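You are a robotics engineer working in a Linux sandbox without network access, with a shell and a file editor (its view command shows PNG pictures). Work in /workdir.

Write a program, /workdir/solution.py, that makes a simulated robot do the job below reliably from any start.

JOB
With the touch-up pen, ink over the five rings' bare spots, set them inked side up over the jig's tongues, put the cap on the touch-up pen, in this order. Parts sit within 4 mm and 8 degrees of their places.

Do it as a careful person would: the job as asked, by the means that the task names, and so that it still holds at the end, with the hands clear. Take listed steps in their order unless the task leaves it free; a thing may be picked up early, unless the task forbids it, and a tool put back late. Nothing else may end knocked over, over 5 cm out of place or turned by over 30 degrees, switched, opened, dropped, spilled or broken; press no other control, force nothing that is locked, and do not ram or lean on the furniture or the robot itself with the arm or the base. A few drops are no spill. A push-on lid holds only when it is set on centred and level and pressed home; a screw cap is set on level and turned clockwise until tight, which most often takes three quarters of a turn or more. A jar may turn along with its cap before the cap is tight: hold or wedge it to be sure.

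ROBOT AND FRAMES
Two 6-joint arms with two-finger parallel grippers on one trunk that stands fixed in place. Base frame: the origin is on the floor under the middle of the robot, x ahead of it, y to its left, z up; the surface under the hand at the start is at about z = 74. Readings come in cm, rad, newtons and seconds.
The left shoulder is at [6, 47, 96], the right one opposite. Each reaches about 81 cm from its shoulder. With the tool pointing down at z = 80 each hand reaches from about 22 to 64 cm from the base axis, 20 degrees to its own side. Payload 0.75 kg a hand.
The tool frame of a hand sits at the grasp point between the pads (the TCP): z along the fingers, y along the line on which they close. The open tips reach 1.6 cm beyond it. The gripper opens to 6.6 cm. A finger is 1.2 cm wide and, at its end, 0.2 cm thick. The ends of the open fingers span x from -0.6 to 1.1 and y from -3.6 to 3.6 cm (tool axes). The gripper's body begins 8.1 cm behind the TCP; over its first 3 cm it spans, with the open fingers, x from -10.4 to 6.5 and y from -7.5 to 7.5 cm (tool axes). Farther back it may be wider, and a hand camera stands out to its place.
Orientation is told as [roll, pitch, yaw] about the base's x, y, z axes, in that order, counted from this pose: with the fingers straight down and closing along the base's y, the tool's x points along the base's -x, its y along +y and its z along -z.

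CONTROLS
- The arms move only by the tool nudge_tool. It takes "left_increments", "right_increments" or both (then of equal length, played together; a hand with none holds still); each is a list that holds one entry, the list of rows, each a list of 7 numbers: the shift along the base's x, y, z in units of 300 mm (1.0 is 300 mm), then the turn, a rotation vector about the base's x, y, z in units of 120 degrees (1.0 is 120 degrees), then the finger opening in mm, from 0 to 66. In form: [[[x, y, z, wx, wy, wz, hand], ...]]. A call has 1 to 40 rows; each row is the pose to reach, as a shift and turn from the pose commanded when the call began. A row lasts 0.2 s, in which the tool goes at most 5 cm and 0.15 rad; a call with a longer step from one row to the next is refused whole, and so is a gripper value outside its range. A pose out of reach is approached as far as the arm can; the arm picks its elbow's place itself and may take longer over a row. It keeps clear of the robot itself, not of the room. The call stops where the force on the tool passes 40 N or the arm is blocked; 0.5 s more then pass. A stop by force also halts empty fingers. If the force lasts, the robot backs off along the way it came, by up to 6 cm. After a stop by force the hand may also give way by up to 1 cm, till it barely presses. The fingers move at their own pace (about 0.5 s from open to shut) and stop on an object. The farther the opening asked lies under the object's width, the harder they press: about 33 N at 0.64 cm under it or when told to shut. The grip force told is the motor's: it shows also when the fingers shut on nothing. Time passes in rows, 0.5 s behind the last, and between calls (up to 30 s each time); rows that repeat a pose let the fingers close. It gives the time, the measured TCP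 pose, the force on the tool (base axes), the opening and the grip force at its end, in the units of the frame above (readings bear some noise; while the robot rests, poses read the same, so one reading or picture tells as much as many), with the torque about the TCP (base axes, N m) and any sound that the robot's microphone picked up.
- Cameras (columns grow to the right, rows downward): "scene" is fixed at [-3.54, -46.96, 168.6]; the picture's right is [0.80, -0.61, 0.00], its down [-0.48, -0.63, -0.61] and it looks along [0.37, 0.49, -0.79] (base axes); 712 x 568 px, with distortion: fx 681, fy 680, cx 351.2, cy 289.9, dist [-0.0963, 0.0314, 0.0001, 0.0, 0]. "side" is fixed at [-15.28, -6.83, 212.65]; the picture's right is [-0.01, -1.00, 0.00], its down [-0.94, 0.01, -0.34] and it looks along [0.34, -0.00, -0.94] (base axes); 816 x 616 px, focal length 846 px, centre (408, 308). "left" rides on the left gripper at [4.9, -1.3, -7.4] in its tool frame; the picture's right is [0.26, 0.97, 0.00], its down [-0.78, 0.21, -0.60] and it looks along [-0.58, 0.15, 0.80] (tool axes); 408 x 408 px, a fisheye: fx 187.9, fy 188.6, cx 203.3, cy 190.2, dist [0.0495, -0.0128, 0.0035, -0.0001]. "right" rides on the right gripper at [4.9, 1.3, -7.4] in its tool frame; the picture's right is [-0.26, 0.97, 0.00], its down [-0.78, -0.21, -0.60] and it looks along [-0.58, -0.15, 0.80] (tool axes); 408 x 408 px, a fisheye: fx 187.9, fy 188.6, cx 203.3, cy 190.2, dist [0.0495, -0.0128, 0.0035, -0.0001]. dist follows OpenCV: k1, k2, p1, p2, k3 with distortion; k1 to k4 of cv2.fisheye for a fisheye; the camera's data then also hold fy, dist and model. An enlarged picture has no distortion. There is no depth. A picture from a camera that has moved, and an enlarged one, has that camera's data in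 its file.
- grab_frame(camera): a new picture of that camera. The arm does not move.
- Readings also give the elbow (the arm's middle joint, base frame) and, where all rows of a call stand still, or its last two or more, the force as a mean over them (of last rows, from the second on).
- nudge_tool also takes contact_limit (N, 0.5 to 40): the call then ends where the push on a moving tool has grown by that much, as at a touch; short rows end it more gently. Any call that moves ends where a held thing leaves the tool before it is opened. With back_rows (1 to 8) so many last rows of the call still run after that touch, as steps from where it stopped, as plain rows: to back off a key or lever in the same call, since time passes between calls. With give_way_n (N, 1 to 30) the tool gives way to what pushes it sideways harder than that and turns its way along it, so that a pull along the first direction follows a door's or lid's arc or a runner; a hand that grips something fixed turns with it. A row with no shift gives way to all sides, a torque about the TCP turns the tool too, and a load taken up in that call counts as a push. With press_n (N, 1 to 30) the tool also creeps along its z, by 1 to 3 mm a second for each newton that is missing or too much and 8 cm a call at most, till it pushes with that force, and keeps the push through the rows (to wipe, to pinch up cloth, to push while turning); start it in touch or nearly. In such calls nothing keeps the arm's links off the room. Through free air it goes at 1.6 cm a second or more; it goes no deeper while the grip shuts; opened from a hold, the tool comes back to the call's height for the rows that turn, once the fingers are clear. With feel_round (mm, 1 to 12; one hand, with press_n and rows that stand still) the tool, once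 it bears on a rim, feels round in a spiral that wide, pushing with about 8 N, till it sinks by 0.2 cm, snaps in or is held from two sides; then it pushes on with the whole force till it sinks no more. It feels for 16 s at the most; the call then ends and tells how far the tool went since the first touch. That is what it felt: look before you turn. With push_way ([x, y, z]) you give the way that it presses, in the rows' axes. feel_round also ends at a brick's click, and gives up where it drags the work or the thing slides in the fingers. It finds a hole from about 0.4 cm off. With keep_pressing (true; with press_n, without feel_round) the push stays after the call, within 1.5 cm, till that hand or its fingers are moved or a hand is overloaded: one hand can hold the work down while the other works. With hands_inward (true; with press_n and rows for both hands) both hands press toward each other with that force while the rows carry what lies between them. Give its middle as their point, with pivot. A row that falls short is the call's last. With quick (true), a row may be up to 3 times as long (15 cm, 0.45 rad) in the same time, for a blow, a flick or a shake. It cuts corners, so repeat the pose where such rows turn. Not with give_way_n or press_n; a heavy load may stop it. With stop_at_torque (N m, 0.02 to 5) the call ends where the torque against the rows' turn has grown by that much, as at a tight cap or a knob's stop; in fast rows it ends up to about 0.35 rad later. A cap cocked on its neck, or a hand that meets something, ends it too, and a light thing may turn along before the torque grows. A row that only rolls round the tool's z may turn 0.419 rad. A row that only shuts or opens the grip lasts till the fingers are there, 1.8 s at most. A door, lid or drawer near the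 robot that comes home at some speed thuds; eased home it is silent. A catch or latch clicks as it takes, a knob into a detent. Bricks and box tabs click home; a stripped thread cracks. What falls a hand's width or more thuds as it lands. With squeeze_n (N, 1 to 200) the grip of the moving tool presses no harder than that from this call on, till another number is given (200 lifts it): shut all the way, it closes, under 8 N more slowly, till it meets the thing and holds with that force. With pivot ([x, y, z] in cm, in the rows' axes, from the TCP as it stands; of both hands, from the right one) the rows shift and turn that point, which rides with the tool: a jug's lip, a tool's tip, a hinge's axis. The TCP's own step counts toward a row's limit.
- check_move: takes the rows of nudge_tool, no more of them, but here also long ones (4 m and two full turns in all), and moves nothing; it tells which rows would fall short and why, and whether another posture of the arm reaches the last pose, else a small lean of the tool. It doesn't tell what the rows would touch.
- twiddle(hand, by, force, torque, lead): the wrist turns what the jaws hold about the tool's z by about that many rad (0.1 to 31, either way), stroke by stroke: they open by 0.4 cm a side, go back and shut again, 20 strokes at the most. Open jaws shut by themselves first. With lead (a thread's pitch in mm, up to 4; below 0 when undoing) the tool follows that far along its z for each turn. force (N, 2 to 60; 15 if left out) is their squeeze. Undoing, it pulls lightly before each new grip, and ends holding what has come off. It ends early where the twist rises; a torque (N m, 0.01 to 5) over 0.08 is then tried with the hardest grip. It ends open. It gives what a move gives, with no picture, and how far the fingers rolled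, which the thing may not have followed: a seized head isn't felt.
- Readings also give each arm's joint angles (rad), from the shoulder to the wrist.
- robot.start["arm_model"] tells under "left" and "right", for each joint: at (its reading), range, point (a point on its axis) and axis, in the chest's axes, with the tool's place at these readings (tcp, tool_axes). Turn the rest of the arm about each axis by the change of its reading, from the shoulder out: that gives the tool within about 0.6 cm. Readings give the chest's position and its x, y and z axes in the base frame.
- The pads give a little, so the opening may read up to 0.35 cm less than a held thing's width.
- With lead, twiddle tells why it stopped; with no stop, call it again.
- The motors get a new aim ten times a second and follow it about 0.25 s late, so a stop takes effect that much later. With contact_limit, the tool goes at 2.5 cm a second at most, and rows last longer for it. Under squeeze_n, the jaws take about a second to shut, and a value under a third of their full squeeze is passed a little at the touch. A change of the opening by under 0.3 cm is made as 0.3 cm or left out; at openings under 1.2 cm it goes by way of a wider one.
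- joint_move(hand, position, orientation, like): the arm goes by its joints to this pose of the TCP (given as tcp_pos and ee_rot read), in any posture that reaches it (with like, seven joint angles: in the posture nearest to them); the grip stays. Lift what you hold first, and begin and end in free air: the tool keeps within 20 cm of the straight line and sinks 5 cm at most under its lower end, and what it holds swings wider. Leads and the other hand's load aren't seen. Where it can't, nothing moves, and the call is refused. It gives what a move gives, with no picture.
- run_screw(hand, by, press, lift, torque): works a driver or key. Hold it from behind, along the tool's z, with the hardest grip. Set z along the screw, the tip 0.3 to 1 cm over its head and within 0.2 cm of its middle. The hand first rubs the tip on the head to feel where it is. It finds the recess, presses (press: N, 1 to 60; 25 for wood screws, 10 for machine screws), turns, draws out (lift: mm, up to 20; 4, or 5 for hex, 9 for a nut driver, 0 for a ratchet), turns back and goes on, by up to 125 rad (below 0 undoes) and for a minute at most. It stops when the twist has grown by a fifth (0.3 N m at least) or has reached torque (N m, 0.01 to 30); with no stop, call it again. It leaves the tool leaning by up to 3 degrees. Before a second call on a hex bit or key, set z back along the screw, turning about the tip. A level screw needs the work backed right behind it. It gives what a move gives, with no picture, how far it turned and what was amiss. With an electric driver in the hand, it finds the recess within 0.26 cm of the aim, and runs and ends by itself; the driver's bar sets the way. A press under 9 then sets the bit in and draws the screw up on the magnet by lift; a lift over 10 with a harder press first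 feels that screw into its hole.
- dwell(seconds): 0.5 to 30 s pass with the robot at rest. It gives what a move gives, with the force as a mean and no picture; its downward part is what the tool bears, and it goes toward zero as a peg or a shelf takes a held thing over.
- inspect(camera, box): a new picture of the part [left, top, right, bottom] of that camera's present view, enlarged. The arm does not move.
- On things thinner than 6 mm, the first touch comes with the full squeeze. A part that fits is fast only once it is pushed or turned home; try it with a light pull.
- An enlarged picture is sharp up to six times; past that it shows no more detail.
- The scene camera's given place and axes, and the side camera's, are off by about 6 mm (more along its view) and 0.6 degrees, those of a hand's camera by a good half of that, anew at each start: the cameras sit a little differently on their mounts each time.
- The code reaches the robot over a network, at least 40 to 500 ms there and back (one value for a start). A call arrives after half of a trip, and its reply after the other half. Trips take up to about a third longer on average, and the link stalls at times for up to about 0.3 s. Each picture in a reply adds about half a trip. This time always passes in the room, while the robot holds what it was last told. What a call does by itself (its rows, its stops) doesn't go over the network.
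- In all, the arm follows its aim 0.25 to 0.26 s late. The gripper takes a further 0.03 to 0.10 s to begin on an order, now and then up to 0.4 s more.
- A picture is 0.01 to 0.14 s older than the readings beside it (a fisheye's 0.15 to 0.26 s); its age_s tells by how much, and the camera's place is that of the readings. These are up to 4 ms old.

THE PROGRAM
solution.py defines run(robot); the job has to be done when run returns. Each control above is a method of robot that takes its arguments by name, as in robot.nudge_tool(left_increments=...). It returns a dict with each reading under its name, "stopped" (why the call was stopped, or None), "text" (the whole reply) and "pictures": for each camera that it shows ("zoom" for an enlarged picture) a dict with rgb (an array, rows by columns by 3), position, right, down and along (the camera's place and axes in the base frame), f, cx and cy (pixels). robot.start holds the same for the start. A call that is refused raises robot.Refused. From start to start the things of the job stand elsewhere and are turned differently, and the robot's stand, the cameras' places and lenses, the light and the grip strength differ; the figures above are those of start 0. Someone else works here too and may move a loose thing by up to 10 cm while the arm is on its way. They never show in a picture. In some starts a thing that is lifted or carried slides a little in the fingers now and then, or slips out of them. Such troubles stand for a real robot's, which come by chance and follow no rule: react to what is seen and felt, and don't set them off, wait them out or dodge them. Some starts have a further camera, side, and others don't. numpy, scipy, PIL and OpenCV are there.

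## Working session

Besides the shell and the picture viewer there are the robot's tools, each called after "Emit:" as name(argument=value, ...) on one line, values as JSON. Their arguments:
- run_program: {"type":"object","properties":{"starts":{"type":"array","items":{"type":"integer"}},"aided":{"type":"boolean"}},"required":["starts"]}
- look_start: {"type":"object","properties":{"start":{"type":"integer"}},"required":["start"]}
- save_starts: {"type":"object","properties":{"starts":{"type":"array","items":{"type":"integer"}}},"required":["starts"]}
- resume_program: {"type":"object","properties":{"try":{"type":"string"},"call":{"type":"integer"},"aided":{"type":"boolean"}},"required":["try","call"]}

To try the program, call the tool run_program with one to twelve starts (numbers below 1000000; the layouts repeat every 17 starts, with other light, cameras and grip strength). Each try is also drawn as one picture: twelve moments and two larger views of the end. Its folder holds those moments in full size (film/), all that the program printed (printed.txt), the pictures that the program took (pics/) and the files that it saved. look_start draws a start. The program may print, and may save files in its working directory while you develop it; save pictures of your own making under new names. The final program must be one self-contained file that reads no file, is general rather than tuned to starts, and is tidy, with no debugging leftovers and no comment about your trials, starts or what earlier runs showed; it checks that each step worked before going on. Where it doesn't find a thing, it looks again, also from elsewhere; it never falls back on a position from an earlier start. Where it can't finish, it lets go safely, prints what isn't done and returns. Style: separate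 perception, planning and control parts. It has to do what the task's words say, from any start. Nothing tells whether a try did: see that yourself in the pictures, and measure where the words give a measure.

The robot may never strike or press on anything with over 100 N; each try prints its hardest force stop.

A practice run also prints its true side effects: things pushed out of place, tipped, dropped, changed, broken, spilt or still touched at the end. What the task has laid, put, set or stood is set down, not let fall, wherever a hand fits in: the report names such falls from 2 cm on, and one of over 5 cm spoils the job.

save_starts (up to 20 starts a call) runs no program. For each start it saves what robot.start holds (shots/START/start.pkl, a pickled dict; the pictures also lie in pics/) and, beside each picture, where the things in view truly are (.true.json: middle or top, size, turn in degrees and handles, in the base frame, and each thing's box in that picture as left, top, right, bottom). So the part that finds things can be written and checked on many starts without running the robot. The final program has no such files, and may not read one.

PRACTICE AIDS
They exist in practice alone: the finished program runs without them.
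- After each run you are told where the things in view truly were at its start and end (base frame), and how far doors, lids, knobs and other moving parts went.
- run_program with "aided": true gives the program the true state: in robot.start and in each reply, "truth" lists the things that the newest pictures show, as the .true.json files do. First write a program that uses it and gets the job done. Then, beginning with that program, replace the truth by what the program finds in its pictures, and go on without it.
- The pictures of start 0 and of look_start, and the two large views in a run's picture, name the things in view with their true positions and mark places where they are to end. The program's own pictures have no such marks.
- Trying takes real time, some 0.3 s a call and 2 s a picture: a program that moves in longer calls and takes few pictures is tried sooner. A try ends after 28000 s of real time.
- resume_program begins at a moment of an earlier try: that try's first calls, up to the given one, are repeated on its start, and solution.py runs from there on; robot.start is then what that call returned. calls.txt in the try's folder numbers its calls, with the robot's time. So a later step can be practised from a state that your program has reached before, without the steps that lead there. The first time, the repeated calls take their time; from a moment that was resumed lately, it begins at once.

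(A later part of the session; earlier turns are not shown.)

View /tmp/m.png

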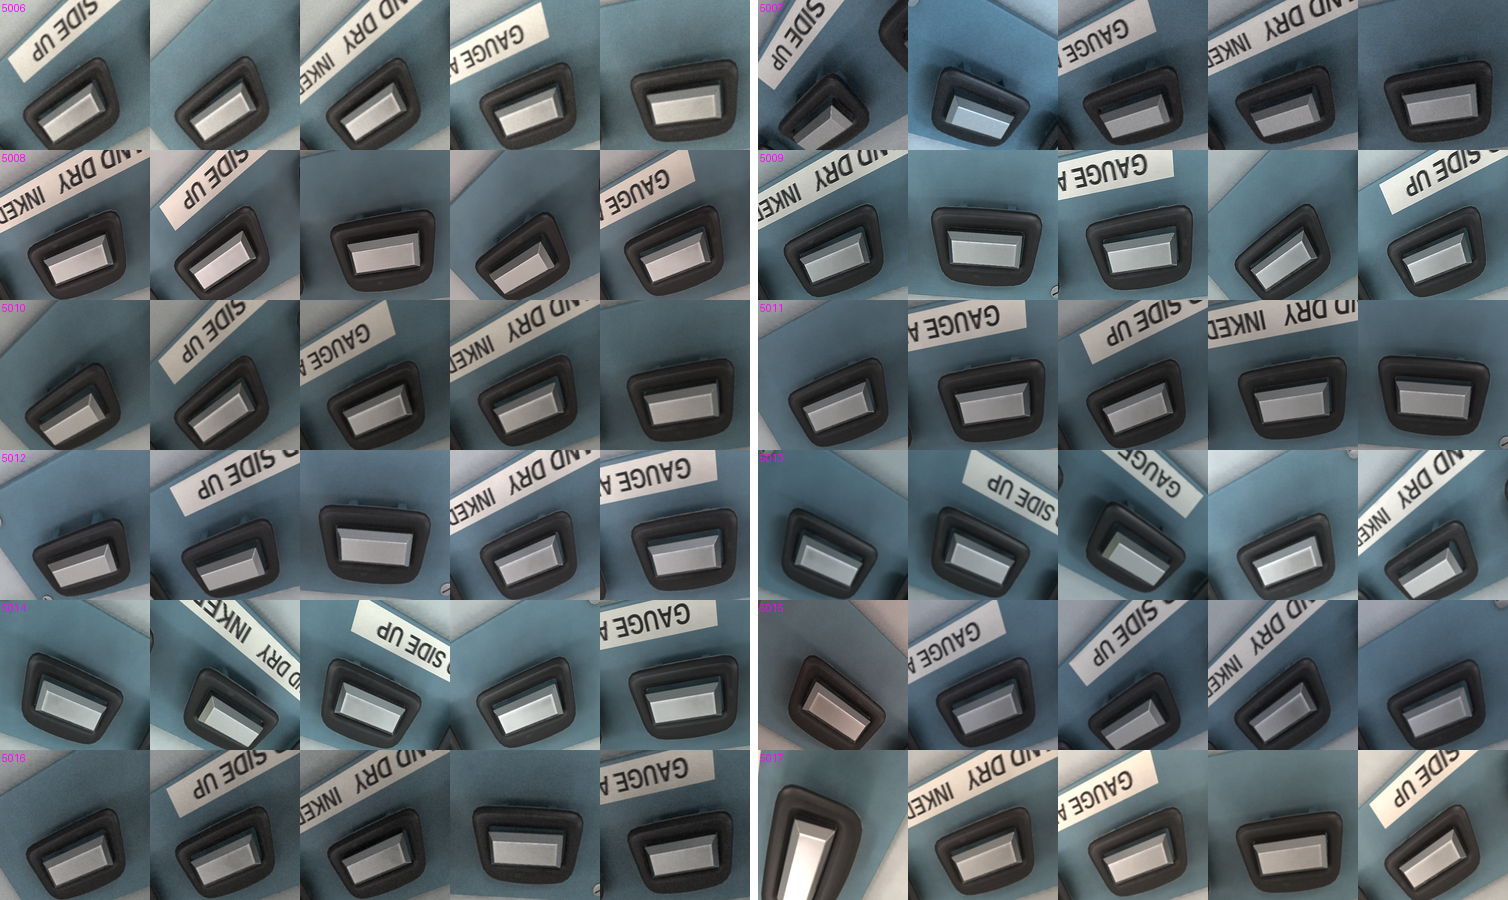

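Emit:
run_program(starts=[5018,5019,5020,5021,5022,6018,6019,6021,6022,6024,6031,6032])

```text
start 5018: the program ran to its end; ended at 950 s after 800 calls; force stops 0; side effects: none; picture: runs/082_start5018/film.png
truly, at the start (base frame, cm): touch-up pen middle [47.0, -24.5, 81.7], turned -71.0 degrees; drying jig middle [58.4, 9.0, 75.5], turned -90.0 degrees; coated ring middle [37.8, 25.2, 74.2], turned -122.0 degrees; coated ring middle [42.5, 38.6, 74.2], turned -178.0 degrees; coated ring middle [40.8, 8.9, 74.2], turned 122.0 degrees; coated ring middle [46.3, 19.4, 74.2], turned -150.0 degrees; coated ring middle [37.3, -11.0, 74.2], turned 162.0 degrees; pen cap middle [45.1, -18.6, 76.5], turned -71.0 degrees; pen holder middle [46.1, -21.3, 77.3], turned -71.0 degrees
truly, at the end (base frame, cm): touch-up pen middle [47.1, -24.4, 82.6], turned -77.0 degrees; drying jig middle [58.4, 9.0, 75.5], turned -90.0 degrees; coated ring middle [58.7, 24.2, 76.0], turned -90.0 degrees; coated ring middle [58.7, 16.6, 76.0], turned -89.0 degrees; coated ring middle [58.6, 9.0, 76.0], turned -90.0 degrees; coated ring middle [58.7, 1.3, 76.0], turned -91.0 degrees; coated ring middle [58.7, -6.2, 76.0], turned -92.0 degrees; ring bundle middle [54.6, -59.0, 76.1], turned -75.0 degrees; tray left front ear middle [43.5, -77.2, 74.1], turned to 0.0 degrees (shut 90.0, open 0.0); raw slider middle [43.9, 79.5, 76.5], turned -90.0 degrees; tray left inner wall middle [52.6, -71.7, 74.1], turned to 0.0 degrees (shut 90.0, open 0.0); pen cap middle [47.1, -24.4, 76.7], turned -78.0 degrees; raw rectangle ring middle [48.2, 79.5, 76.5], turned -90.0 degrees; pen holder middle [46.1, -21.4, 77.3], turned -72.0 degrees; tray left wall top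 middle [52.6, -74.5, 74.1], turned to 0.0 degrees (shut 90.0, open 0.0)
truly, parts that move: tray left front ear turns from 90 (shut) to 0 (open) degrees: 0 at the start, 0 to 0 on the way, 0 at the end; tray left inner wall turns from 90 (shut) to 0 (open) degrees: 0 at the start, 0 to 0 on the way, 0 at the end; tray left wall top turns from 90 (shut) to 0 (open) degrees: 0 at the start, 0 to 0 on the way, 0 at the end
Trying again: a ring is not where it was.
Done.

start 5019: the program ran to its end; ended at 1103 s after 886 calls; force stops 0; side effects: none; picture: runs/082_start5019/film.png
truly, at the start (base frame, cm): touch-up pen middle [47.7, -17.9, 81.7], turned -88.0 degrees; drying jig middle [58.3, 9.0, 75.5], turned -90.0 degrees; coated ring middle [39.8, 23.6, 74.2], turned -165.0 degrees; coated ring middle [43.2, 32.1, 74.2], turned -41.0 degrees; coated ring middle [62.2, -17.6, 74.2], turned 123.0 degrees; coated ring middle [48.5, 21.1, 74.2], turned 46.0 degrees; coated ring middle [37.6, -26.3, 74.2], turned -109.0 degrees; pen holder middle [47.7, -14.6, 77.3], turned -88.0 degrees; pen cap middle [47.6, -11.8, 76.5], turned -88.0 degrees
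truly, at the end (base frame, cm): touch-up pen middle [47.5, -17.9, 82.6], turned -94.0 degrees; drying jig middle [58.3, 9.0, 75.5], turned -90.0 degrees; coated ring middle [58.6, 24.2, 76.0], turned -90.0 degrees; coated ring middle [58.7, 16.6, 76.0], turned -90.0 degrees; coated ring middle [58.6, 9.0, 76.0], turned -90.0 degrees; coated ring middle [58.7, 1.4, 76.0], turned -91.0 degrees; coated ring middle [58.7, -6.2, 76.0], turned -89.0 degrees; ring bundle middle [54.7, -59.0, 76.1], turned -75.0 degrees; tray left front ear middle [43.5, -77.2, 74.1], turned to 0.0 degrees (shut 90.0, open 0.0); raw slider middle [43.9, 79.5, 76.5], turned -90.0 degrees
truly, parts that move: tray left front ear turns from 90 (shut) to 0 (open) degrees: 0 at the start, 0 to 0 on the way, 0 at the end; tray left inner wall turns from 90 (shut) to 0 (open) degrees: 0 at the start, 0 to 0 on the way, 0 at the end; tray left wall top turns from 90 (shut) to 0 (open) degrees: 0 at the start, 0 to 0 on the way, 0 at the end
Trying again: a ring is not where it was.
Done.

start 5020: the program ran to its end; ended at 1221 s after 840 calls; force stops 0; side effects: none; picture: runs/082_start5020/film.png
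truly, at the start (base frame, cm): touch-up pen middle [34.0, -22.4, 81.7], turned -74.0 degrees; drying jig middle [48.4, 14.0, 75.5], turned -90.0 degrees; coated ring middle [35.8, 33.3, 74.2], turned 127.0 degrees; coated ring middle [28.6, 17.0, 74.2], turned 176.0 degrees; coated ring middle [33.2, -8.5, 74.2], turned -12.0 degrees; coated ring middle [30.0, 6.5, 74.2], turned 142.0 degrees; coated ring middle [55.3, -13.9, 74.2], turned -147.0 degrees; pen holder middle [33.2, -19.2, 77.3], turned -74.0 degrees; pen cap middle [32.4, -16.4, 76.5], turned -74.0 degrees; ring bundle middle [44.6, -54.0, 76.1], turned -75.0 degrees; lot basket middle [74.6, -28.0, 77.5], turned -86.0 degrees
truly, at the end (base frame, cm): touch-up pen middle [34.1, -22.2, 82.6], turned -73.0 degrees; drying jig middle [48.4, 14.0, 75.5], turned -90.0 degrees; coated ring middle [48.7, 29.2, 76.0], turned -90.0 degrees; coated ring middle [48.7, 21.5, 76.0], turned -90.0 degrees; coated ring middle [48.6, 14.0, 76.0], turned -89.0 degrees; coated ring middle [48.7, 6.3, 76.0], turned -90.0 degrees; coated ring middle [48.6, -1.2, 76.0], turned -91.0 degrees; ring bundle middle [44.6, -54.0, 76.1], turned -75.0 degrees; tray left inner wall middle [42.6, -66.7, 74.1], turned to 0.0 degrees (shut 90.0, open 0.0); tray left front ear middle [33.5, -72.2, 74.1], turned to 0.0 degrees (shut 90.0, open 0.0); tray left wall top middle [42.6, -69.5, 74.1], turned to 0.0 degrees (shut 90.0, open 0.0); tray left outer wall middle [42.6, -72.3, 74.1], turned to 0.0 degrees (shut 90.0, open 0.0); pen cap middle [34.1, -22.2, 76.6], turned -79.0 degrees; pen holder middle [33.3, -19.2, 77.3], turned -76.0 degrees; tray left back ear middle [51.6, -72.2, 74.1], turned to 0.0 degrees (shut 90.0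, open 0.0); raw slider middle [33.9, 84.5, 76.5], turned -90.0 degrees
truly, parts that move: tray left inner wall turns from 90 (shut) to 0 (open) degrees: 0 at the start, 0 to 0 on the way, 0 at the end; tray left front ear turns from 90 (shut) to 0 (open) degrees: 0 at the start, 0 to 0 on the way, 0 at the end; tray left wall top turns from 90 (shut) to 0 (open) degrees: 0 at the start, 0 to 0 on the way, 0 at the end; tray left outer wall turns from 90 (shut) to 0 (open) degrees: 0 at the start, 0 to 0 on the way, 0 at the end; tray left back ear turns from 90 (shut) to 0 (open) degrees: 0 at the start, 0 to 0 on the way, 0 at the end; tray front wall turns from 90 (shut) to 0 (open) degrees: 0 at the start, 0 to 0 on the way, 0 at the end
Done.

start 5021: the program ran to its end; ended at 928 s after 806 calls; force stops 0; side effects: none; picture: runs/082_start5021/film.png
truly, at the start (base frame, cm): touch-up pen middle [49.0, -27.0, 81.7], turned -65.0 degrees; drying jig middle [48.4, 9.0, 75.5], turned -90.0 degrees; coated ring middle [33.0, 25.5, 74.2], turned 45.0 degrees; coated ring middle [25.9, 10.5, 74.2], turned -120.0 degrees; coated ring middle [39.2, 0.5, 74.2], turned -66.0 degrees; coated ring middle [28.9, -3.6, 74.2], turned -173.0 degrees; coated ring middle [38.7, 13.4, 74.2], turned 107.0 degrees; drying leaflet middle [68.0, 5.4, 87.3], turned -83.0 degrees; pen cap middle [46.5, -21.4, 76.5], turned -65.0 degrees; pen holder middle [47.7, -24.0, 77.3], turned -65.0 degrees
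truly, at the end (base frame, cm): touch-up pen middle [49.0, -26.9, 82.6], turned -73.0 degrees; drying jig middle [48.4, 9.0, 75.5], turned -90.0 degrees; coated ring middle [48.7, 24.2, 76.0], turned -90.0 degrees; coated ring middle [48.7, 16.5, 76.0], turned -90.0 degrees; coated ring middle [48.6, 9.0, 76.0], turned -90.0 degrees; coated ring middle [48.6, 1.3, 76.0], turned -90.0 degrees; coated ring middle [48.7, -6.2, 76.0], turned -90.0 degrees; ring bundle middle [44.6, -59.0, 76.1], turned -75.0 degrees; tray left inner wall middle [42.6, -71.7, 74.1], turned to 0.0 degrees (shut 90.0, open 0.0); raw slider middle [33.9, 79.5, 76.5], turned -90.0 degrees; tray left front ear middle [33.5, -77.2, 74.1], turned to 0.0 degrees (shut 90.0, open 0.0); tray left wall top middle [42.6, -74.5, 74.1], turned to 0.0 degrees (shut 90.0, open 0.0); raw rectangle ring middle [38.2, 79.5, 76.5], turned -90.0 degrees; raw d-ring middle [42.5, 79.5, 76.6], turned -90.0 degrees; tray left outer wall middle [42.6, -77.3, 74.1], turned to 0.0 degrees (shut 90.0, open 0.0); pen holder middle [47.6, -23.9, 77.3], turned -65.0 degrees
truly, parts that move: tray left inner wall turns from 90 (shut) to 0 (open) degrees: 0 at the start, 0 to 0 on the way, 0 at the end; tray left front ear turns from 90 (shut) to 0 (open) degrees: 0 at the start, 0 to 0 on the way, 0 at the end; tray left wall top turns from 90 (shut) to 0 (open) degrees: 0 at the start, 0 to 0 on the way, 0 at the end; tray left outer wall turns from 90 (shut) to 0 (open) degrees: 0 at the start, 0 to 0 on the way, 0 at the end; tray left back ear turns from 90 (shut) to 0 (open) degrees: 0 at the start, 0 to 0 on the way, 0 at the end
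Done.

start 5022: the program ran to its end; ended at 1068 s after 885 calls; force stops 0; side effects: none; picture: runs/082_start5022/film.png
truly, at the start (base frame, cm): touch-up pen middle [49.9, -22.7, 81.7], turned -56.0 degrees; drying jig middle [48.4, 9.0, 75.5], turned -90.0 degrees; coated ring middle [39.9, 18.9, 74.2], turned -36.0 degrees; coated ring middle [26.4, 6.3, 74.2], turned -116.0 degrees; coated ring middle [26.8, 29.3, 74.2], turned 132.0 degrees; coated ring middle [42.8, 39.0, 74.2], turned 18.0 degrees; coated ring middle [36.8, 0.5, 74.2], turned -33.0 degrees; pen cap middle [46.5, -17.6, 76.5], turned -56.0 degrees; pen holder middle [48.2, -20.0, 77.3], turned -56.0 degrees; drying leaflet middle [72.3, 15.1, 87.3], turned -77.0 degrees
truly, at the end (base frame, cm): touch-up pen middle [49.9, -22.6, 82.6], turned -51.0 degrees; drying jig middle [48.4, 9.0, 75.5], turned -90.0 degrees; coated ring middle [48.7, 24.2, 76.0], turned -90.0 degrees; coated ring middle [48.7, 16.6, 76.0], turned -90.0 degrees; coated ring middle [48.7, 8.9, 76.0], turned -90.0 degrees; coated ring middle [48.7, 1.4, 76.0], turned -90.0 degrees; coated ring middle [48.6, -6.2, 76.0], turned -90.0 degrees; ring bundle middle [44.6, -59.0, 76.1], turned -75.0 degrees; tray left inner wall middle [42.6, -71.7, 74.1], turned to 0.0 degrees (shut 90.0, open 0.0); tray left front ear middle [33.5, -77.2, 74.1], turned to 0.0 degrees (shut 90.0, open 0.0); tray left outer wall middle [42.6, -77.3, 74.1], turned to 0.0 degrees (shut 90.0, open 0.0)
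truly, parts that move: tray left inner wall turns from 90 (shut) to 0 (open) degrees: 0 at the start, 0 to 0 on the way, 0 at the end; tray left front ear turns from 90 (shut) to 0 (open) degrees: 0 at the start, 0 to 0 on the way, 0 at the end; tray left wall top turns from 90 (shut) to 0 (open) degrees: 0 at the start, 0 to 0 on the way, 0 at the end; tray left outer wall turns from 90 (shut) to 0 (open) degrees: 0 at the start, 0 to 0 on the way, 0 at the end; tray left back ear turns from 90 (shut) to 0 (open) degrees: 0 at the start, 0 to 0 on the way, 0 at the end
Trying again: a ring is not where it was.
Trying again: a ring did not go down over its tongue.
Done.

start 6018: the program ran to its end; ended at 990 s after 760 calls; force stops 0; side effects: none; picture: runs/082_start6018/film.png
truly, at the start (base frame, cm): touch-up pen middle [40.3, -33.3, 81.7], turned -101.0 degrees; drying jig middle [43.4, 4.0, 75.5], turned -90.0 degrees; coated ring middle [32.3, 22.8, 74.2], turned -115.0 degrees; coated ring middle [33.2, -17.9, 74.2], turned -4.0 degrees; coated ring middle [33.6, 5.6, 74.2], turned 152.0 degrees; coated ring middle [26.1, -3.3, 74.2], turned -51.0 degrees; coated ring middle [26.0, -19.6, 74.2], turned -13.0 degrees; pen holder middle [41.1, -30.1, 77.3], turned -101.0 degrees; pen cap middle [41.6, -27.2, 76.5], turned -101.0 degrees; ring bundle middle [39.6, -64.0, 76.1], turned -75.0 degrees; drying leaflet middle [65.4, 16.3, 87.3], turned -97.0 degrees; lot basket middle [69.6, -38.0, 77.5], turned -86.0 degrees
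truly, at the end (base frame, cm): touch-up pen middle [40.5, -33.2, 82.6], turned -104.0 degrees; drying jig middle [43.4, 4.0, 75.5], turned -90.0 degrees; coated ring middle [43.7, 19.2, 76.0], turned -91.0 degrees; coated ring middle [43.6, 11.6, 76.0], turned -91.0 degrees; coated ring middle [43.7, 3.9, 76.0], turned -91.0 degrees; coated ring middle [43.7, -3.7, 76.0], turned -90.0 degrees; coated ring middle [43.7, -11.2, 76.0], turned -90.0 degrees; ring bundle middle [39.6, -64.0, 76.1], turned -75.0 degrees; pen cap middle [40.5, -33.2, 76.6], turned -105.0 degrees; raw slider middle [28.9, 74.5, 76.5], turned -90.0 degrees; raw rectangle ring middle [33.2, 74.5, 76.5], turned -90.0 degrees; pen holder middle [41.1, -30.1, 77.3], turned -101.0 degrees; raw d-ring middle [37.5, 74.5, 76.6], turned -90.0 degrees; raw rectangle ring middle [41.8, 74.5, 76.5], turned -90.0 degrees; casting holder middle [39.6, 74.5, 74.8], turned -90.0 degrees; tray left inner wall middle [37.6, -76.7, 74.1], turned to 0.0 degrees (shut 90.0, open 0.0)
truly, parts that move: tray left inner wall turns from 90 (shut) to 0 (open) degrees: 0 at the start, 0 to 0 on the way, 0 at the end; tray left wall top turns from 90 (shut) to 0 (open) degrees: 0 at the start, 0 to 0 on the way, 0 at the end; tray left front ear turns from 90 (shut) to 0 (open) degrees: 0 at the start, 0 to 0 on the way, 0 at the end; tray left outer wall turns from 90 (shut) to 0 (open) degrees: 0 at the start, 0 to 0 on the way, 0 at the end
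Done.

start 6019: the program ran to its end; ended at 1057 s after 818 calls; force stops 0; side effects: none; picture: runs/082_start6019/film.png
truly, at the start (base frame, cm): touch-up pen middle [30.6, -14.6, 81.7], turned -74.0 degrees; drying jig middle [48.4, 19.0, 75.5], turned -90.0 degrees; coated ring middle [30.6, 39.0, 74.2], turned -63.0 degrees; coated ring middle [41.0, 45.7, 74.2], turned 62.0 degrees; coated ring middle [38.5, 22.5, 74.2], turned -70.0 degrees; coated ring middle [27.1, 9.7, 74.2], turned 57.0 degrees; coated ring middle [41.7, 4.4, 74.2], turned 115.0 degrees; pen cap middle [29.0, -8.6, 76.5], turned -74.0 degrees; pen holder middle [29.8, -11.4, 77.3], turned -74.0 degrees; drying leaflet middle [72.6, 32.9, 87.3], turned -87.0 degrees
truly, at the end (base frame, cm): touch-up pen middle [30.5, -14.4, 82.6], turned -77.0 degrees; drying jig middle [48.4, 19.0, 75.5], turned -90.0 degrees; coated ring middle [48.7, 34.1, 76.0], turned -91.0 degrees; coated ring middle [48.7, 26.6, 76.0], turned -90.0 degrees; coated ring middle [48.6, 18.9, 76.0], turned -90.0 degrees; coated ring middle [48.7, 11.4, 76.0], turned -91.0 degrees; coated ring middle [48.7, 3.7, 76.0], turned -90.0 degrees; ring bundle middle [44.6, -49.0, 76.1], turned -75.0 degrees; tray left front ear middle [33.5, -67.2, 74.1], turned to 0.0 degrees (shut 90.0, open 0.0); tray left inner wall middle [42.6, -61.7, 74.1], turned to 0.0 degrees (shut 90.0, open 0.0); tray left wall top middle [42.6, -64.5, 74.1], turned to 0.0 degrees (shut 90.0, open 0.0); tray left outer wall middle [42.6, -67.3, 74.1], turned to 0.0 degrees (shut 90.0, open 0.0); tray front wall middle [33.4, -80.0, 74.1], turned to 0.0 degrees (shut 90.0, open 0.0); tray left back ear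 middle [51.6, -67.2, 74.1], turned to 0.0 degrees (shut 90.0, open 0.0); tray middle [42.6, -80.0, 74.1], turned -90.0 degrees
truly, parts that move: tray left front ear turns from 90 (shut) to 0 (open) degrees: 0 at the start, 0 to 0 on the way, 0 at the end; tray left inner wall turns from 90 (shut) to 0 (open) degrees: 0 at the start, 0 to 0 on the way, 0 at the end; tray left wall top turns from 90 (shut) to 0 (open) degrees: 0 at the start, 0 to 0 on the way, 0 at the end; tray left outer wall turns from 90 (shut) to 0 (open) degrees: 0 at the start, 0 to 0 on the way, 0 at the end; tray left back ear turns from 90 (shut) to 0 (open) degrees: 0 at the start, 0 to 0 on the way, 0 at the end; tray front wall turns from 90 (shut) to 0 (open) degrees: 0 at the start, 0 to 0 on the way, 0 at the end
Trying again: a ring is not where it was.
Trying again: a ring does not rest on its seat.
Done.

start 6021: the program ran to its end; ended at 2524 s after 1363 calls; force stops 0; side effects: none; picture: runs/082_start6021/film.png
truly, at the start (base frame, cm): touch-up pen middle [47.0, -24.5, 81.7], turned -71.0 degrees; drying jig middle [58.4, 9.0, 75.5], turned -90.0 degrees; coated ring middle [37.8, 25.2, 74.2], turned -122.0 degrees; coated ring middle [42.5, 38.6, 74.2], turned -178.0 degrees; coated ring middle [40.8, 8.9, 74.2], turned 122.0 degrees; coated ring middle [46.3, 19.4, 74.2], turned -150.0 degrees; coated ring middle [37.3, -11.0, 74.2], turned 162.0 degrees; pen cap middle [45.1, -18.6, 76.5], turned -71.0 degrees; pen holder middle [46.1, -21.3, 77.3], turned -71.0 degrees
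truly, at the end (base frame, cm): touch-up pen middle [47.1, -24.3, 82.6], turned -80.0 degrees; drying jig middle [58.4, 9.0, 75.5], turned -90.0 degrees; coated ring middle [36.9, 24.2, 75.8], turned -122.0 degrees; coated ring middle [58.7, 16.5, 76.0], turned -90.0 degrees; coated ring middle [58.6, 8.9, 76.0], turned -90.0 degrees; coated ring middle [58.7, 1.3, 76.0], turned -89.0 degrees; coated ring middle [58.6, -6.2, 76.0], turned -90.0 degrees; ring bundle middle [54.6, -59.0, 76.1], turned -75.0 degrees; tray left front ear middle [43.5, -77.2, 74.1], turned to 0.0 degrees (shut 90.0, open 0.0); raw slider middle [43.9, 79.5, 76.5], turned -90.0 degrees; pen cap middle [47.1, -24.3, 76.6], turned -72.0 degrees; tray left inner wall middle [52.6, -71.7, 74.1], turned to 0.0 degrees (shut 90.0, open 0.0); pen holder middle [46.1, -21.4, 77.3], turned -71.0 degrees; raw rectangle ring middle [48.2, 79.5, 76.5], turned -90.0 degrees; tray left wall top middle [52.6, -74.5, 74.1], turned to 0.0 degrees (shut 90.0, open 0.0)
truly, parts that move: tray left front ear turns from 90 (shut) to 0 (open) degrees: 0 at the start, 0 to 0 on the way, 0 at the end; tray left inner wall turns from 90 (shut) to 0 (open) degrees: 0 at the start, 0 to 0 on the way, 0 at the end; tray left wall top turns from 90 (shut) to 0 (open) degrees: 0 at the start, 0 to 0 on the way, 0 at the end; tray left outer wall turns from 90 (shut) to 0 (open) degrees: 0 at the start, 0 to 0 on the way, 0 at the end; tray left back ear turns from 90 (shut) to 0 (open) degrees: 0 at the start, 0 to 0 on the way, 0 at the end
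Trying again: a ring is not where it was.
Trying again: the left arm was stopped: stopped in row 6 (left hand): the held thing left the tool; the commanded pose is now the measured one.
Trying again: a ring was not found again.
Trying again: a ring was not found again.
Trying again: a ring was not found again.
Trying again: a ring was not found again.
Trying again: a ring was not found again.
Trying again: a ring was not found again.
Trying again: a ring was not found again.
Trying again: a ring was not found again.
Trying again: a ring was not found again.
Trying again: a ring was not found again.
Trying again: the left arm was stopped: stopped in row 5 (left hand): the held thing left the tool; the commanded pose is now the measured one.
Not done: 1 rings not inked, 1 rings not on the jig.

start 6022: the program ran to its end; ended at 1051 s after 975 calls; force stops 0; side effects: none; picture: runs/082_start6022/film.png
truly, at the start (base frame, cm): touch-up pen middle [47.7, -17.9, 81.7], turned -88.0 degrees; drying jig middle [58.3, 9.0, 75.5], turned -90.0 degrees; coated ring middle [39.8, 23.6, 74.2], turned -165.0 degrees; coated ring middle [43.2, 32.1, 74.2], turned -41.0 degrees; coated ring middle [62.2, -17.6, 74.2], turned 123.0 degrees; coated ring middle [48.5, 21.1, 74.2], turned 46.0 degrees; coated ring middle [37.6, -26.3, 74.2], turned -109.0 degrees; pen holder middle [47.7, -14.6, 77.3], turned -88.0 degrees; pen cap middle [47.6, -11.8, 76.5], turned -88.0 degrees
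truly, at the end (base frame, cm): touch-up pen middle [47.6, -17.9, 82.6], turned -83.0 degrees; drying jig middle [58.3, 9.0, 75.5], turned -90.0 degrees; coated ring middle [58.6, 24.2, 76.0], turned -90.0 degrees; coated ring middle [58.6, 16.6, 76.0], turned -90.0 degrees; coated ring middle [58.6, 9.0, 76.0], turned -91.0 degrees; coated ring middle [58.7, 1.3, 76.0], turned -88.0 degrees; coated ring middle [58.6, -6.2, 76.0], turned -90.0 degrees; ring bundle middle [54.7, -59.0, 76.1], turned -75.0 degrees; tray left front ear middle [43.5, -77.2, 74.1], turned to 0.0 degrees (shut 90.0, open 0.0)
truly, parts that move: tray left front ear turns from 90 (shut) to 0 (open) degrees: 0 at the start, 0 to 0 on the way, 0 at the end; tray left inner wall turns from 90 (shut) to 0 (open) degrees: 0 at the start, 0 to 0 on the way, 0 at the end; tray left wall top turns from 90 (shut) to 0 (open) degrees: 0 at the start, 0 to 0 on the way, 0 at the end
Trying again: a ring is not where it was.
Trying again: the pen did not go into its hole.
Done.

start 6024: the program ran to its end; ended at 1339 s after 1111 calls; force stops 0; side effects: none; picture: runs/082_start6024/film.png
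truly, at the start (base frame, cm): touch-up pen middle [49.0, -27.0, 81.7], turned -65.0 degrees; drying jig middle [48.4, 9.0, 75.5], turned -90.0 degrees; coated ring middle [33.0, 25.5, 74.2], turned 45.0 degrees; coated ring middle [25.9, 10.5, 74.2], turned -120.0 degrees; coated ring middle [39.2, 0.5, 74.2], turned -66.0 degrees; coated ring middle [28.9, -3.6, 74.2], turned -173.0 degrees; coated ring middle [38.7, 13.4, 74.2], turned 107.0 degrees; pen cap middle [46.5, -21.4, 76.5], turned -65.0 degrees; pen holder middle [47.7, -24.0, 77.3], turned -65.0 degrees; drying leaflet middle [68.0, 5.4, 87.3], turned -83.0 degrees
truly, at the end (base frame, cm): touch-up pen middle [49.4, -26.4, 82.6], turned -67.0 degrees; drying jig middle [48.4, 9.0, 75.5], turned -90.0 degrees; coated ring middle [48.6, 24.2, 76.0], turned -90.0 degrees; coated ring middle [48.7, 16.6, 76.0], turned -89.0 degrees; coated ring middle [48.7, 9.0, 76.0], turned -90.0 degrees; coated ring middle [48.6, 1.4, 76.0], turned -89.0 degrees; coated ring middle [48.7, -6.3, 76.0], turned -90.0 degrees; ring bundle middle [44.6, -59.0, 76.1], turned -75.0 degrees; tray left inner wall middle [42.6, -71.7, 74.1], turned to 0.0 degrees (shut 90.0, open 0.0); tray left front ear middle [33.5, -77.2, 74.1], turned to 0.0 degrees (shut 90.0, open 0.0); raw slider middle [33.9, 79.5, 76.5], turned -90.0 degrees; tray left wall top middle [42.6, -74.5, 74.1], turned to 0.0 degrees (shut 90.0, open 0.0); raw rectangle ring middle [38.2, 79.5, 76.5], turned -90.0 degrees; raw d-ring middle [42.5, 79.5, 76.6], turned -90.0 degrees; tray left outer wall middle [42.6, -77.3, 74.1], turned to 0.0 degrees (shut 90.0, open 0.0); pen cap middle [49.4, -26.3, 76.6], turned -61.0 degrees
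truly, parts that move: tray left inner wall turns from 90 (shut) to 0 (open) degrees: 0 at the start, 0 to 0 on the way, 0 at the end; tray left front ear turns from 90 (shut) to 0 (open) degrees: 0 at the start, 0 to 0 on the way, 0 at the end; tray left wall top turns from 90 (shut) to 0 (open) degrees: 0 at the start, 0 to 0 on the way, 0 at the end; tray left outer wall turns from 90 (shut) to 0 (open) degrees: 0 at the start, 0 to 0 on the way, 0 at the end; tray left back ear turns from 90 (shut) to 0 (open) degrees: 0 at the start, 0 to 0 on the way, 0 at the end
Trying again: the pen did not go into its hole.
Trying again: the pen did not go into its hole.
Trying again: the left arm was stopped: stopped in row 5 (left hand): the held thing left the tool; the commanded pose is now the measured one.
Done.

start 6031: the program ran to its end; ended at 968 s after 861 calls; force stops 0; side effects: none; picture: runs/082_start6031/film.png
truly, at the start (base frame, cm): touch-up pen middle [49.4, -8.2, 81.7], turned -73.0 degrees; drying jig middle [53.4, 24.0, 75.5], turned -90.0 degrees; coated ring middle [44.0, 36.9, 74.2], turned 70.0 degrees; coated ring middle [42.5, 8.8, 74.2], turned -10.0 degrees; coated ring middle [45.6, 16.4, 74.2], turned -68.0 degrees; coated ring middle [33.1, 15.0, 74.2], turned 106.0 degrees; coated ring middle [33.9, 1.4, 74.2], turned -49.0 degrees; pen holder middle [48.6, -5.0, 77.3], turned -73.0 degrees; pen cap middle [47.7, -2.2, 76.5], turned -73.0 degrees
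truly, at the end (base frame, cm): touch-up pen middle [49.5, -8.1, 82.6], turned -87.0 degrees; drying jig middle [53.4, 24.0, 75.5], turned -90.0 degrees; coated ring middle [53.7, 39.2, 76.0], turned -90.0 degrees; coated ring middle [53.7, 31.6, 76.0], turned -90.0 degrees; coated ring middle [53.6, 23.9, 76.0], turned -90.0 degrees; coated ring middle [53.7, 16.3, 76.0], turned -90.0 degrees; coated ring middle [53.6, 8.8, 76.0], turned -90.0 degrees; tray left front ear middle [38.5, -62.2, 74.1], turned to 0.0 degrees (shut 90.0, open 0.0); ring bundle middle [49.6, -44.0, 76.1], turned -75.0 degrees; tray left inner wall middle [47.6, -56.7, 74.1], turned to 0.0 degrees (shut 90.0, open 0.0); tray left wall top middle [47.6, -59.5, 74.1], turned to 0.0 degrees (shut 90.0, open 0.0); tray left outer wall middle [47.6, -62.3, 74.1], turned to 0.0 degrees (shut 90.0, open 0.0); tray front wall middle [38.4, -75.0, 74.1], turned to 0.0 degrees (shut 90.0, open 0.0); tray left back ear middle [56.6, -62.2, 74.1], turned to 0.0 degrees (shut 90.0, open 0.0); tray middle [47.6, -75.0, 74.1], turned -90.0 degrees
truly, parts that move: tray left front ear turns from 90 (shut) to 0 (open) degrees: 0 at the start, 0 to 0 on the way, 0 at the end; tray left inner wall turns from 90 (shut) to 0 (open) degrees: 0 at the start, 0 to 0 on the way, 0 at the end; tray left wall top turns from 90 (shut) to 0 (open) degrees: 0 at the start, 0 to 0 on the way, 0 at the end; tray left outer wall turns from 90 (shut) to 0 (open) degrees: 0 at the start, 0 to 0 on the way, 0 at the end; tray front wall turns from 90 (shut) to 0 (open) degrees: 0 at the start, 0 to 0 on the way, 0 at the end; tray left back ear turns from 90 (shut) to 0 (open) degrees: 0 at the start, 0 to 0 on the way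, 0 at the end
Trying again: a ring is not where it was.
Done.

start 6032: the program ran to its end; ended at 1402 s after 964 calls; force stops 0; side effects: none; picture: runs/082_start6032/film.png
truly, at the start (base frame, cm): touch-up pen middle [38.0, -17.9, 81.7], turned -108.0 degrees; drying jig middle [53.4, 14.0, 75.5], turned -90.0 degrees; coated ring middle [34.5, 7.0, 74.2], turned 133.0 degrees; coated ring middle [44.3, 48.8, 74.2], turned -6.0 degrees; coated ring middle [44.3, 13.6, 74.2], turned 138.0 degrees; coated ring middle [41.8, -1.2, 74.2], turned 14.0 degrees; coated ring middle [41.3, -28.3, 74.2], turned -47.0 degrees; pen holder middle [39.1, -14.8, 77.3], turned -108.0 degrees; pen cap middle [40.0, -12.1, 76.5], turned -108.0 degrees; drying leaflet middle [70.9, 20.7, 87.3], turned -89.0 degrees
truly, at the end (base frame, cm): touch-up pen middle [37.9, -17.9, 82.6], turned -111.0 degrees; drying jig middle [53.4, 14.0, 75.5], turned -90.0 degrees; coated ring middle [53.7, 29.2, 76.0], turned -90.0 degrees; coated ring middle [53.6, 21.6, 76.0], turned -90.0 degrees; coated ring middle [53.7, 13.9, 76.0], turned -89.0 degrees; coated ring middle [53.6, 6.4, 76.0], turned -90.0 degrees; coated ring middle [53.7, -1.3, 76.0], turned -90.0 degrees; ring bundle middle [49.6, -54.0, 76.1], turned -75.0 degrees; tray left front ear middle [38.5, -72.2, 74.1], turned to 0.0 degrees (shut 90.0, open 0.0); tray left inner wall middle [47.6, -66.7, 74.1], turned to 0.0 degrees (shut 90.0, open 0.0); tray left outer wall middle [47.6, -72.3, 74.1], turned to 0.0 degrees (shut 90.0, open 0.0); raw slider middle [38.9, 84.5, 76.5], turned -90.0 degrees; pen cap middle [37.9, -17.9, 76.6], turned -114.0 degrees
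truly, parts that move: tray left front ear turns from 90 (shut) to 0 (open) degrees: 0 at the start, 0 to 0 on the way, 0 at the end; tray left inner wall turns from 90 (shut) to 0 (open) degrees: 0 at the start, 0 to 0 on the way, 0 at the end; tray left wall top turns from 90 (shut) to 0 (open) degrees: 0 at the start, 0 to 0 on the way, 0 at the end; tray left outer wall turns from 90 (shut) to 0 (open) degrees: 0 at the start, 0 to 0 on the way, 0 at the end
Trying again: the pen did not go into its hole.
Done.
```

View /workdir/runs/082_start6021/film.png

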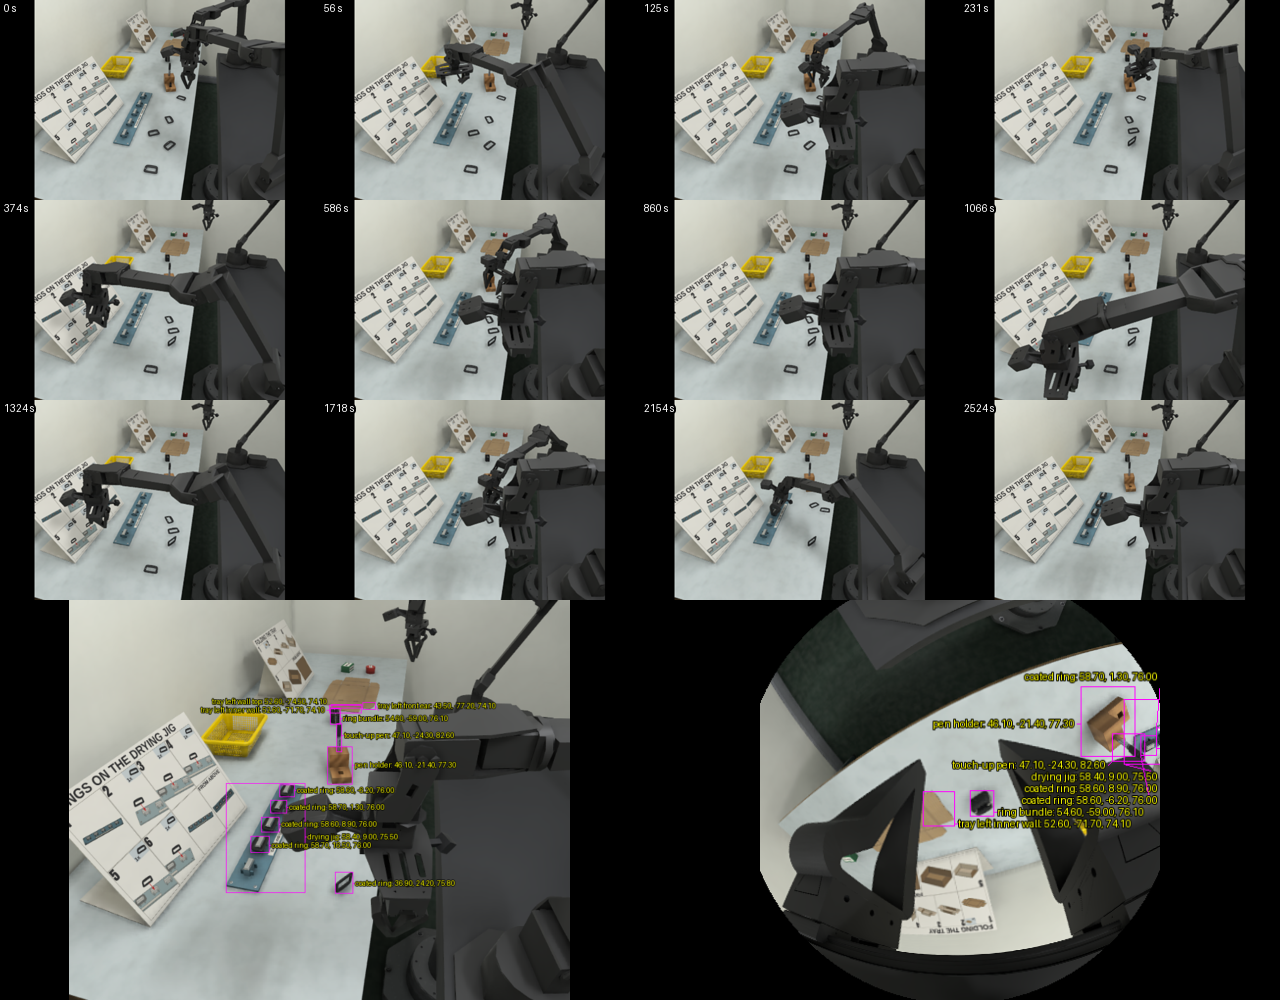

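```bash
cd /workdir; sed -n 1,266p src/e_job.py
```

```text
from d_control import *  # DEV


# ======================================================================================
# The job
# ======================================================================================

class Lookout:
    """Finds the things with the hand cameras and keeps the room up to date."""

    # Heading and tilt in degrees, then the camera's distance back, height and shift along the jig.
    JIG_VIEWS = ((15, 10, 14, 32, 2), (55, 20, 16, 26, 8), (-10, 20, 16, 24, 10), (10, 35, 14, 20, 6),
                 (35, 5, 8, 26, 10), (85, 12, 8, 25, 12), (-30, 10, 10, 28, 14), (45, 35, 12, 17, 0),
                 (20, 15, 10, 18, 12), (60, 25, 14, 20, -4))
    # Slant and heading of the looks at a ring's face; dry ink shows only in some light.
    FACE_VIEWS = ((0.1, None), (0.5, 0.0), (0.5, 1.4), (0.5, -1.4), (0.4, 3.0), (0.8, None))

    def __init__(self, room, arms):
        self.room, self.arms = room, arms
        self.views = []

    def use(self, arm):
        for other in self.arms:
            if other is not arm:
                other.park()
        return arm

    def jig_view(self, arm, middle, heading, tilt, back, height, shift):
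        tool = arm.planner.overlook(middle + (0, arm.side * shift, 0), -arm.side * np.radians(heading),
                                    np.radians(tilt), back, height)
        if tool is None:
            return None
        arm.travel(tool)
        return arm.look()

    def first_sighting(self, arm):
        """Search for the jig with an arm that is not calibrated yet."""
        middles = [(x, y, TABLE) for x in (50, 40, 60) for y in (10, 22, -2, 34, -14)]
        if self.room.jig is None:
            guesses, looks = [], [(np.array(middle), self.JIG_VIEWS[0]) for middle in middles]
        else:
            guesses, looks = [self.room.jig], [(self.room.jig[:3, 3], spec) for spec in self.JIG_VIEWS]
        for middle, spec in looks:
            view = self.jig_view(arm, middle, *spec)
            fit = Jig.detect(view, guesses) if view else Fit(None)
            if fit.score > 0.82:
                return view, fit
        raise Trouble("the jig was not found")

    def calibrate(self, arm):
        """Calibrate an arm on the jig and its own fingertips; gives the pictures taken for it."""
        for each in self.arms:
            each.anchor()
        model = self.use(arm).model
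        model.reset(self.room.jig)
        view, fit = self.first_sighting(arm)
        model.learn_jig(view.q, fit.pose, fit.covariance)
        known, self.room.jig = self.room.jig, model.jig
        views = [view]
        for spec in self.JIG_VIEWS[1:]:
            view = self.jig_view(arm, model.jig[:3, 3], *spec)
            if view is None:
                continue
            views.append(view)
            if len(model.sightings) < 4:
                fit = Jig.detect(view, [model.jig])
            else:
                fit = Jig.fit(view, model.jig, np.r_[[0.5] * 3, [0.02] * 3], (8, 4, 2.5, 2))
            if fit.score > 0.75 and fit.count > 60:
                model.learn_jig(view.q, fit.pose, fit.covariance)
            if len(model.sightings) >= 5 and not model.tips:
                self.sight_fingers(arm)
        if len(model.sightings) < 6:
            self.room.jig = known
            raise Trouble(f"the {arm.hand} camera saw too little of the jig")
        self.room.jig = model.jig
        return [view.seen_from(model.tool(view.q), model.mount) for view in views]

    @staticmethod
    def sight_fingers(arm):
        view = arm.look(apply(arm.tool, box_corners((-1, -3.8, 0), (1, 3.8, Fingers.REACH))))
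        fit = Fingers.locate(view)
        if fit.score > 0.75:
            arm.model.learn_tips(Fingers.TIPS, apply(inverse(view.tool) @ fit.pose, Fingers.TIPS))

    def sweep(self, near, half=None):
        """Pictures of the table from above, beginning near a pose; with half, of squares twice as wide."""
        places = [flat_pose(x, self.room.jig[1, 3] + y, 0) for x in (31, 45, 59) for y in range(-48, 49, 16)]
        for place in sorted([near, *filter(self.room.open_table, places)], key=lambda p: distance(p, near)):
            point = np.r_[place[:2, 3], TABLE]
            costs = [(*arm.planner.viewpoint(point, 28, 10 * arm.width, arm.load, 0.2), arm) for arm in self.arms]
            _, tool, arm = min(costs, key=lambda entry: entry[0] + entry[2].parked)
            if tool is not None:
                self.use(arm).travel(tool)
                yield arm.look(half and point + box_corners((-half, -half, 0), (half, half, 0)))

    def close_view(self, arm, place, corners, away, slant, facing=None):
        points = apply(place, corners)
        self.use(arm).travel(arm.planner.viewpoint(points.mean(0), away, 10 * arm.width, arm.load, slant, facing)[1])
        return arm.look(points)

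    def nearest_arm(self, place):
        return min(self.arms, key=lambda arm: np.linalg.norm(arm.chain.shoulder - place[:3, 3]) + 8 * arm.parked)

    def find_holder(self, views):
        """Take the holder from the first picture that shows it, checked by a close look."""
        for view in views:
            fit = Holder.detect(view)
            if fit.score > 0.75 and self.room.open_table(fit.pose):
                view = self.close_view(self.arms[1], fit.pose, Holder.CORNERS, 26, 0.45)
                fit = Holder.detect(view)
                if fit.score > 0.75:
                    self.room.holder = flat_pose(*fit.pose[:2, 3], yaw_of(fit.pose))
                    return
        raise Trouble("the pen holder was not found")

    def rings_in(self, view):
        return [fit.pose for fit in Ring.detect(view) if self.room.open_table(fit.pose)]

    def perched_in(self, view, near):
        """The poses of rings near a place that lie on something other than the table."""
        patches = [patch for patch in Ring.dark_patches(view) if distance(patch, near) < 2.5]
        fits = [Ring.detect_perched(view.without(*self.room.tongues_in(patch)), patch)
                for patch in patches or [flat_pose(*near[:2, 3], 0)]]
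        note('  perched',[(round(f.score,2),round(Ring.highest(f.pose)-TABLE,2),round(np.degrees(np.arccos(f.pose[2,2])))) for f in fits])  # DEV
        return [fit.pose for fit in fits
                if fit.score > 0.7 and fit.count > 50 and 0.8 < Ring.highest(fit.pose) - TABLE < 7]

    def examine(self, place, others=None):
        """A close look at a ring: a Part with its bare spot, or None if no ring lies there.

        Given the hulls of the other rings, it also reckons with one that is perched.
        """
        part = None
        for slant in (0.2, 0.5):
            view = self.close_view(self.nearest_arm(place), place, 1.7 * Ring.CORNERS, 18, slant)
            perched = [] if others is None else self.perched_in(view.without(*others), place)
            for seen in perched or self.rings_in(view):
                if distance(seen, place) < 2.5:
                    part = Part(seen, Ring.spot(view, seen), perched=bool(perched))
                    if part.spot is not None:
                        return part
        return part

    def find_rings(self, views):
        """Add the rings that the pictures show until there is one for each tongue."""
        rings = self.room.rings
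        for group in views:
            places = [place for view in group for place in self.rings_in(view)]
            tried = []
            for place in sorted(places, key=lambda p: p[1, 3]):
                known = tried + [ring.pose for ring in rings]
                if len(rings) < len(Jig.TONGUES) and all(distance(place, p) > 2.5 for p in known):
                    tried.append(place)
                    rings += filter(None, [self.examine(place)])
            if len(rings) == len(Jig.TONGUES):
                break
        gaps = [np.zeros(5) if r.spot is None else np.linalg.norm(Ring.SPOTS - r.spot[:2], axis=1) for r in rings]
        for k, tongue in zip(*linear_sum_assignment(np.reshape(gaps, (-1, 5)))):
            rings[k].tongue = tongue
        if len(rings) < len(Jig.TONGUES):
            raise Trouble("not all rings were found")

    def survey(self):
        """Calibrate each arm that is not yet, then find the holder and the rings."""
        room = self.room
        for arm in self.arms:
            if not arm.calibrated:
                self.views += self.calibrate(arm)
                arm.calibrated = True
        views, self.views = self.views, []
        right_end = room.jig @ pose((-10, -30, 0))
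        if room.holder is None:
            self.find_holder(itertools.chain(views[::-1], self.sweep(right_end)))
        self.find_rings(itertools.chain([views], ([view] for view in self.sweep(right_end))))

    def find_holder_again(self, arm):
        last, self.room.holder = self.room.holder, None
        try:
            arm.rise()
            self.find_holder(self.sweep(last))
        except Trouble:
            self.room.holder = last
            raise

    def find_pen(self, arm, near):
        """Search the table for the lying pen; close looks from two sides have to show it."""
        corners = box_corners((-1, -2.5, -2), (1, 2.5, Pen.LENGTH + 2))
        for view in self.sweep(near, 15):
            places = [fit.pose for fit in Pen.detect_lying(view) if self.room.open_table(fit.pose @ pose(8 * UP))]
            for place in places[:2]:
                for away, slant in ((24, 0.4), (20, 0.1)):
                    fits = [fit for fit in Pen.detect_lying(self.close_view(arm, place, corners, away, slant))
                            if fit.score > 0.45 and distance(fit.pose, place) < 3]
                    note('  lying pen',[(round(f.score,2),f.pose[:2,3]) for f in fits])  # DEV
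                    if not fits:
                        break
                    place = fits[0].pose
                else:
                    self.room.pen_foot, self.room.pen_place = None, place
                    return
        raise Trouble("the pen was not found again")

    def judge_seat(self, ring, view):
        """Note from a picture whether a ring rests on its seat, hangs on its tongue or is not there."""
        seat = self.room.seat(ring.tongue)
        fit = Ring.round_tongue(view, seat)
        miss = difference(fit.pose, seat)
        note('  sits %.2f %d'%(fit.score,fit.count),np.round(miss*[10,10,10,57,57,57],1))  # DEV
        ring.lost = fit.score < 0.8 or fit.count < 30 or np.linalg.norm(miss[:2]) > 0.6
        level = np.linalg.norm(miss[3:5]) < 0.06 and Ring.highest(fit.pose) < Ring.highest(seat) + 0.4
        rests = ring.inked and level and not ring.lost
        ring.seated_looks, ring.perched = rests * (ring.seated_looks + 1), not ring.lost and not rests
        if not ring.lost:
            ring.pose = seat if rests else fit.pose

    def check_seat(self, ring):
        seat = self.room.seat(ring.tongue)
        self.judge_seat(ring, self.close_view(self.nearest_arm(seat), seat, 1.6 * Ring.CORNERS, 16, 0.3))

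    def check_face(self, ring):
        """Look from several sides for a tumbled ring's spot, inked or bare; one that shows none is upside down.

        The more often it has been turned over, the fainter a trace will do.
        """
        arm, traces, faintest = self.nearest_arm(ring.pose), [0], 0.58 - 0.08 * max(ring.turns - 1, 0)
        arm.opening = Arm.OPEN
        for slant, facing in self.FACE_VIEWS:
            view = self.close_view(arm, ring.pose, 1.25 * Ring.CORNERS, 13, slant, facing)
            fit = Ring.track(view.without(*self.room.tongues_in(ring.pose)), ring.pose, 0.4)
            if fit.score > 0.7 and view.shows(apply(fit.pose, [ring.spot])).all():
                traces.append(Ring.spot_trace(view, fit.pose, ring.spot))
                note('  face %.2f %.2f'%(fit.score,traces[-1]),np.array([Ring.spot_trace(view, fit.pose, np.r_[s,Ring.THICK]) for s in Ring.SPOTS]),np.round(view.eye-fit.pose[:3,3]))  # DEV
            ring.upside_down = np.mean(sorted(traces)[-2:]) < faintest
            if not ring.upside_down:
                break
        if len(traces) < 3:
            ring.lost = True
            raise Trouble("a ring is not where it was")
        ring.tumbled = False
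        if ring.upside_down and ring.seated_looks:
            ring.seated_looks, ring.perched = 0, True

    def find_ring_again(self, ring):
        """Search from a ring's last place outward for a ring that is not accounted for."""
        room, tried = self.room, []
        if distance(ring.pose, room.seat(ring.tongue)) < 4:
            self.check_seat(ring)
        others = [other.pose for other in room.rings if other is not ring and not other.lost]
        hulls = [apply(other, Ring.CORNERS) for other in others]
        for view in self.sweep(ring.pose) if ring.lost else ():
            patches = [patch for patch in Ring.dark_patches(view.without(*hulls))
                       if room.open_table(patch) or room.on_jig(patch)]
            for place in sorted(self.rings_in(view) + patches, key=lambda p: distance(p, ring.pose)):
                if all(distance(place, p) > 2 for p in others + tried) and distance(place, room.holder) > 5:
                    tried.append(place)
                    part = self.examine(place, hulls)
                    if part and (part.spot is not None or ring.spot is not None):
                        return ring.found_as(part)
        if ring.lost:
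            raise Trouble("a ring was not found again")


class PenWork:
    """Taking the pen, inking, capping and putting it back, all with one arm."""
```

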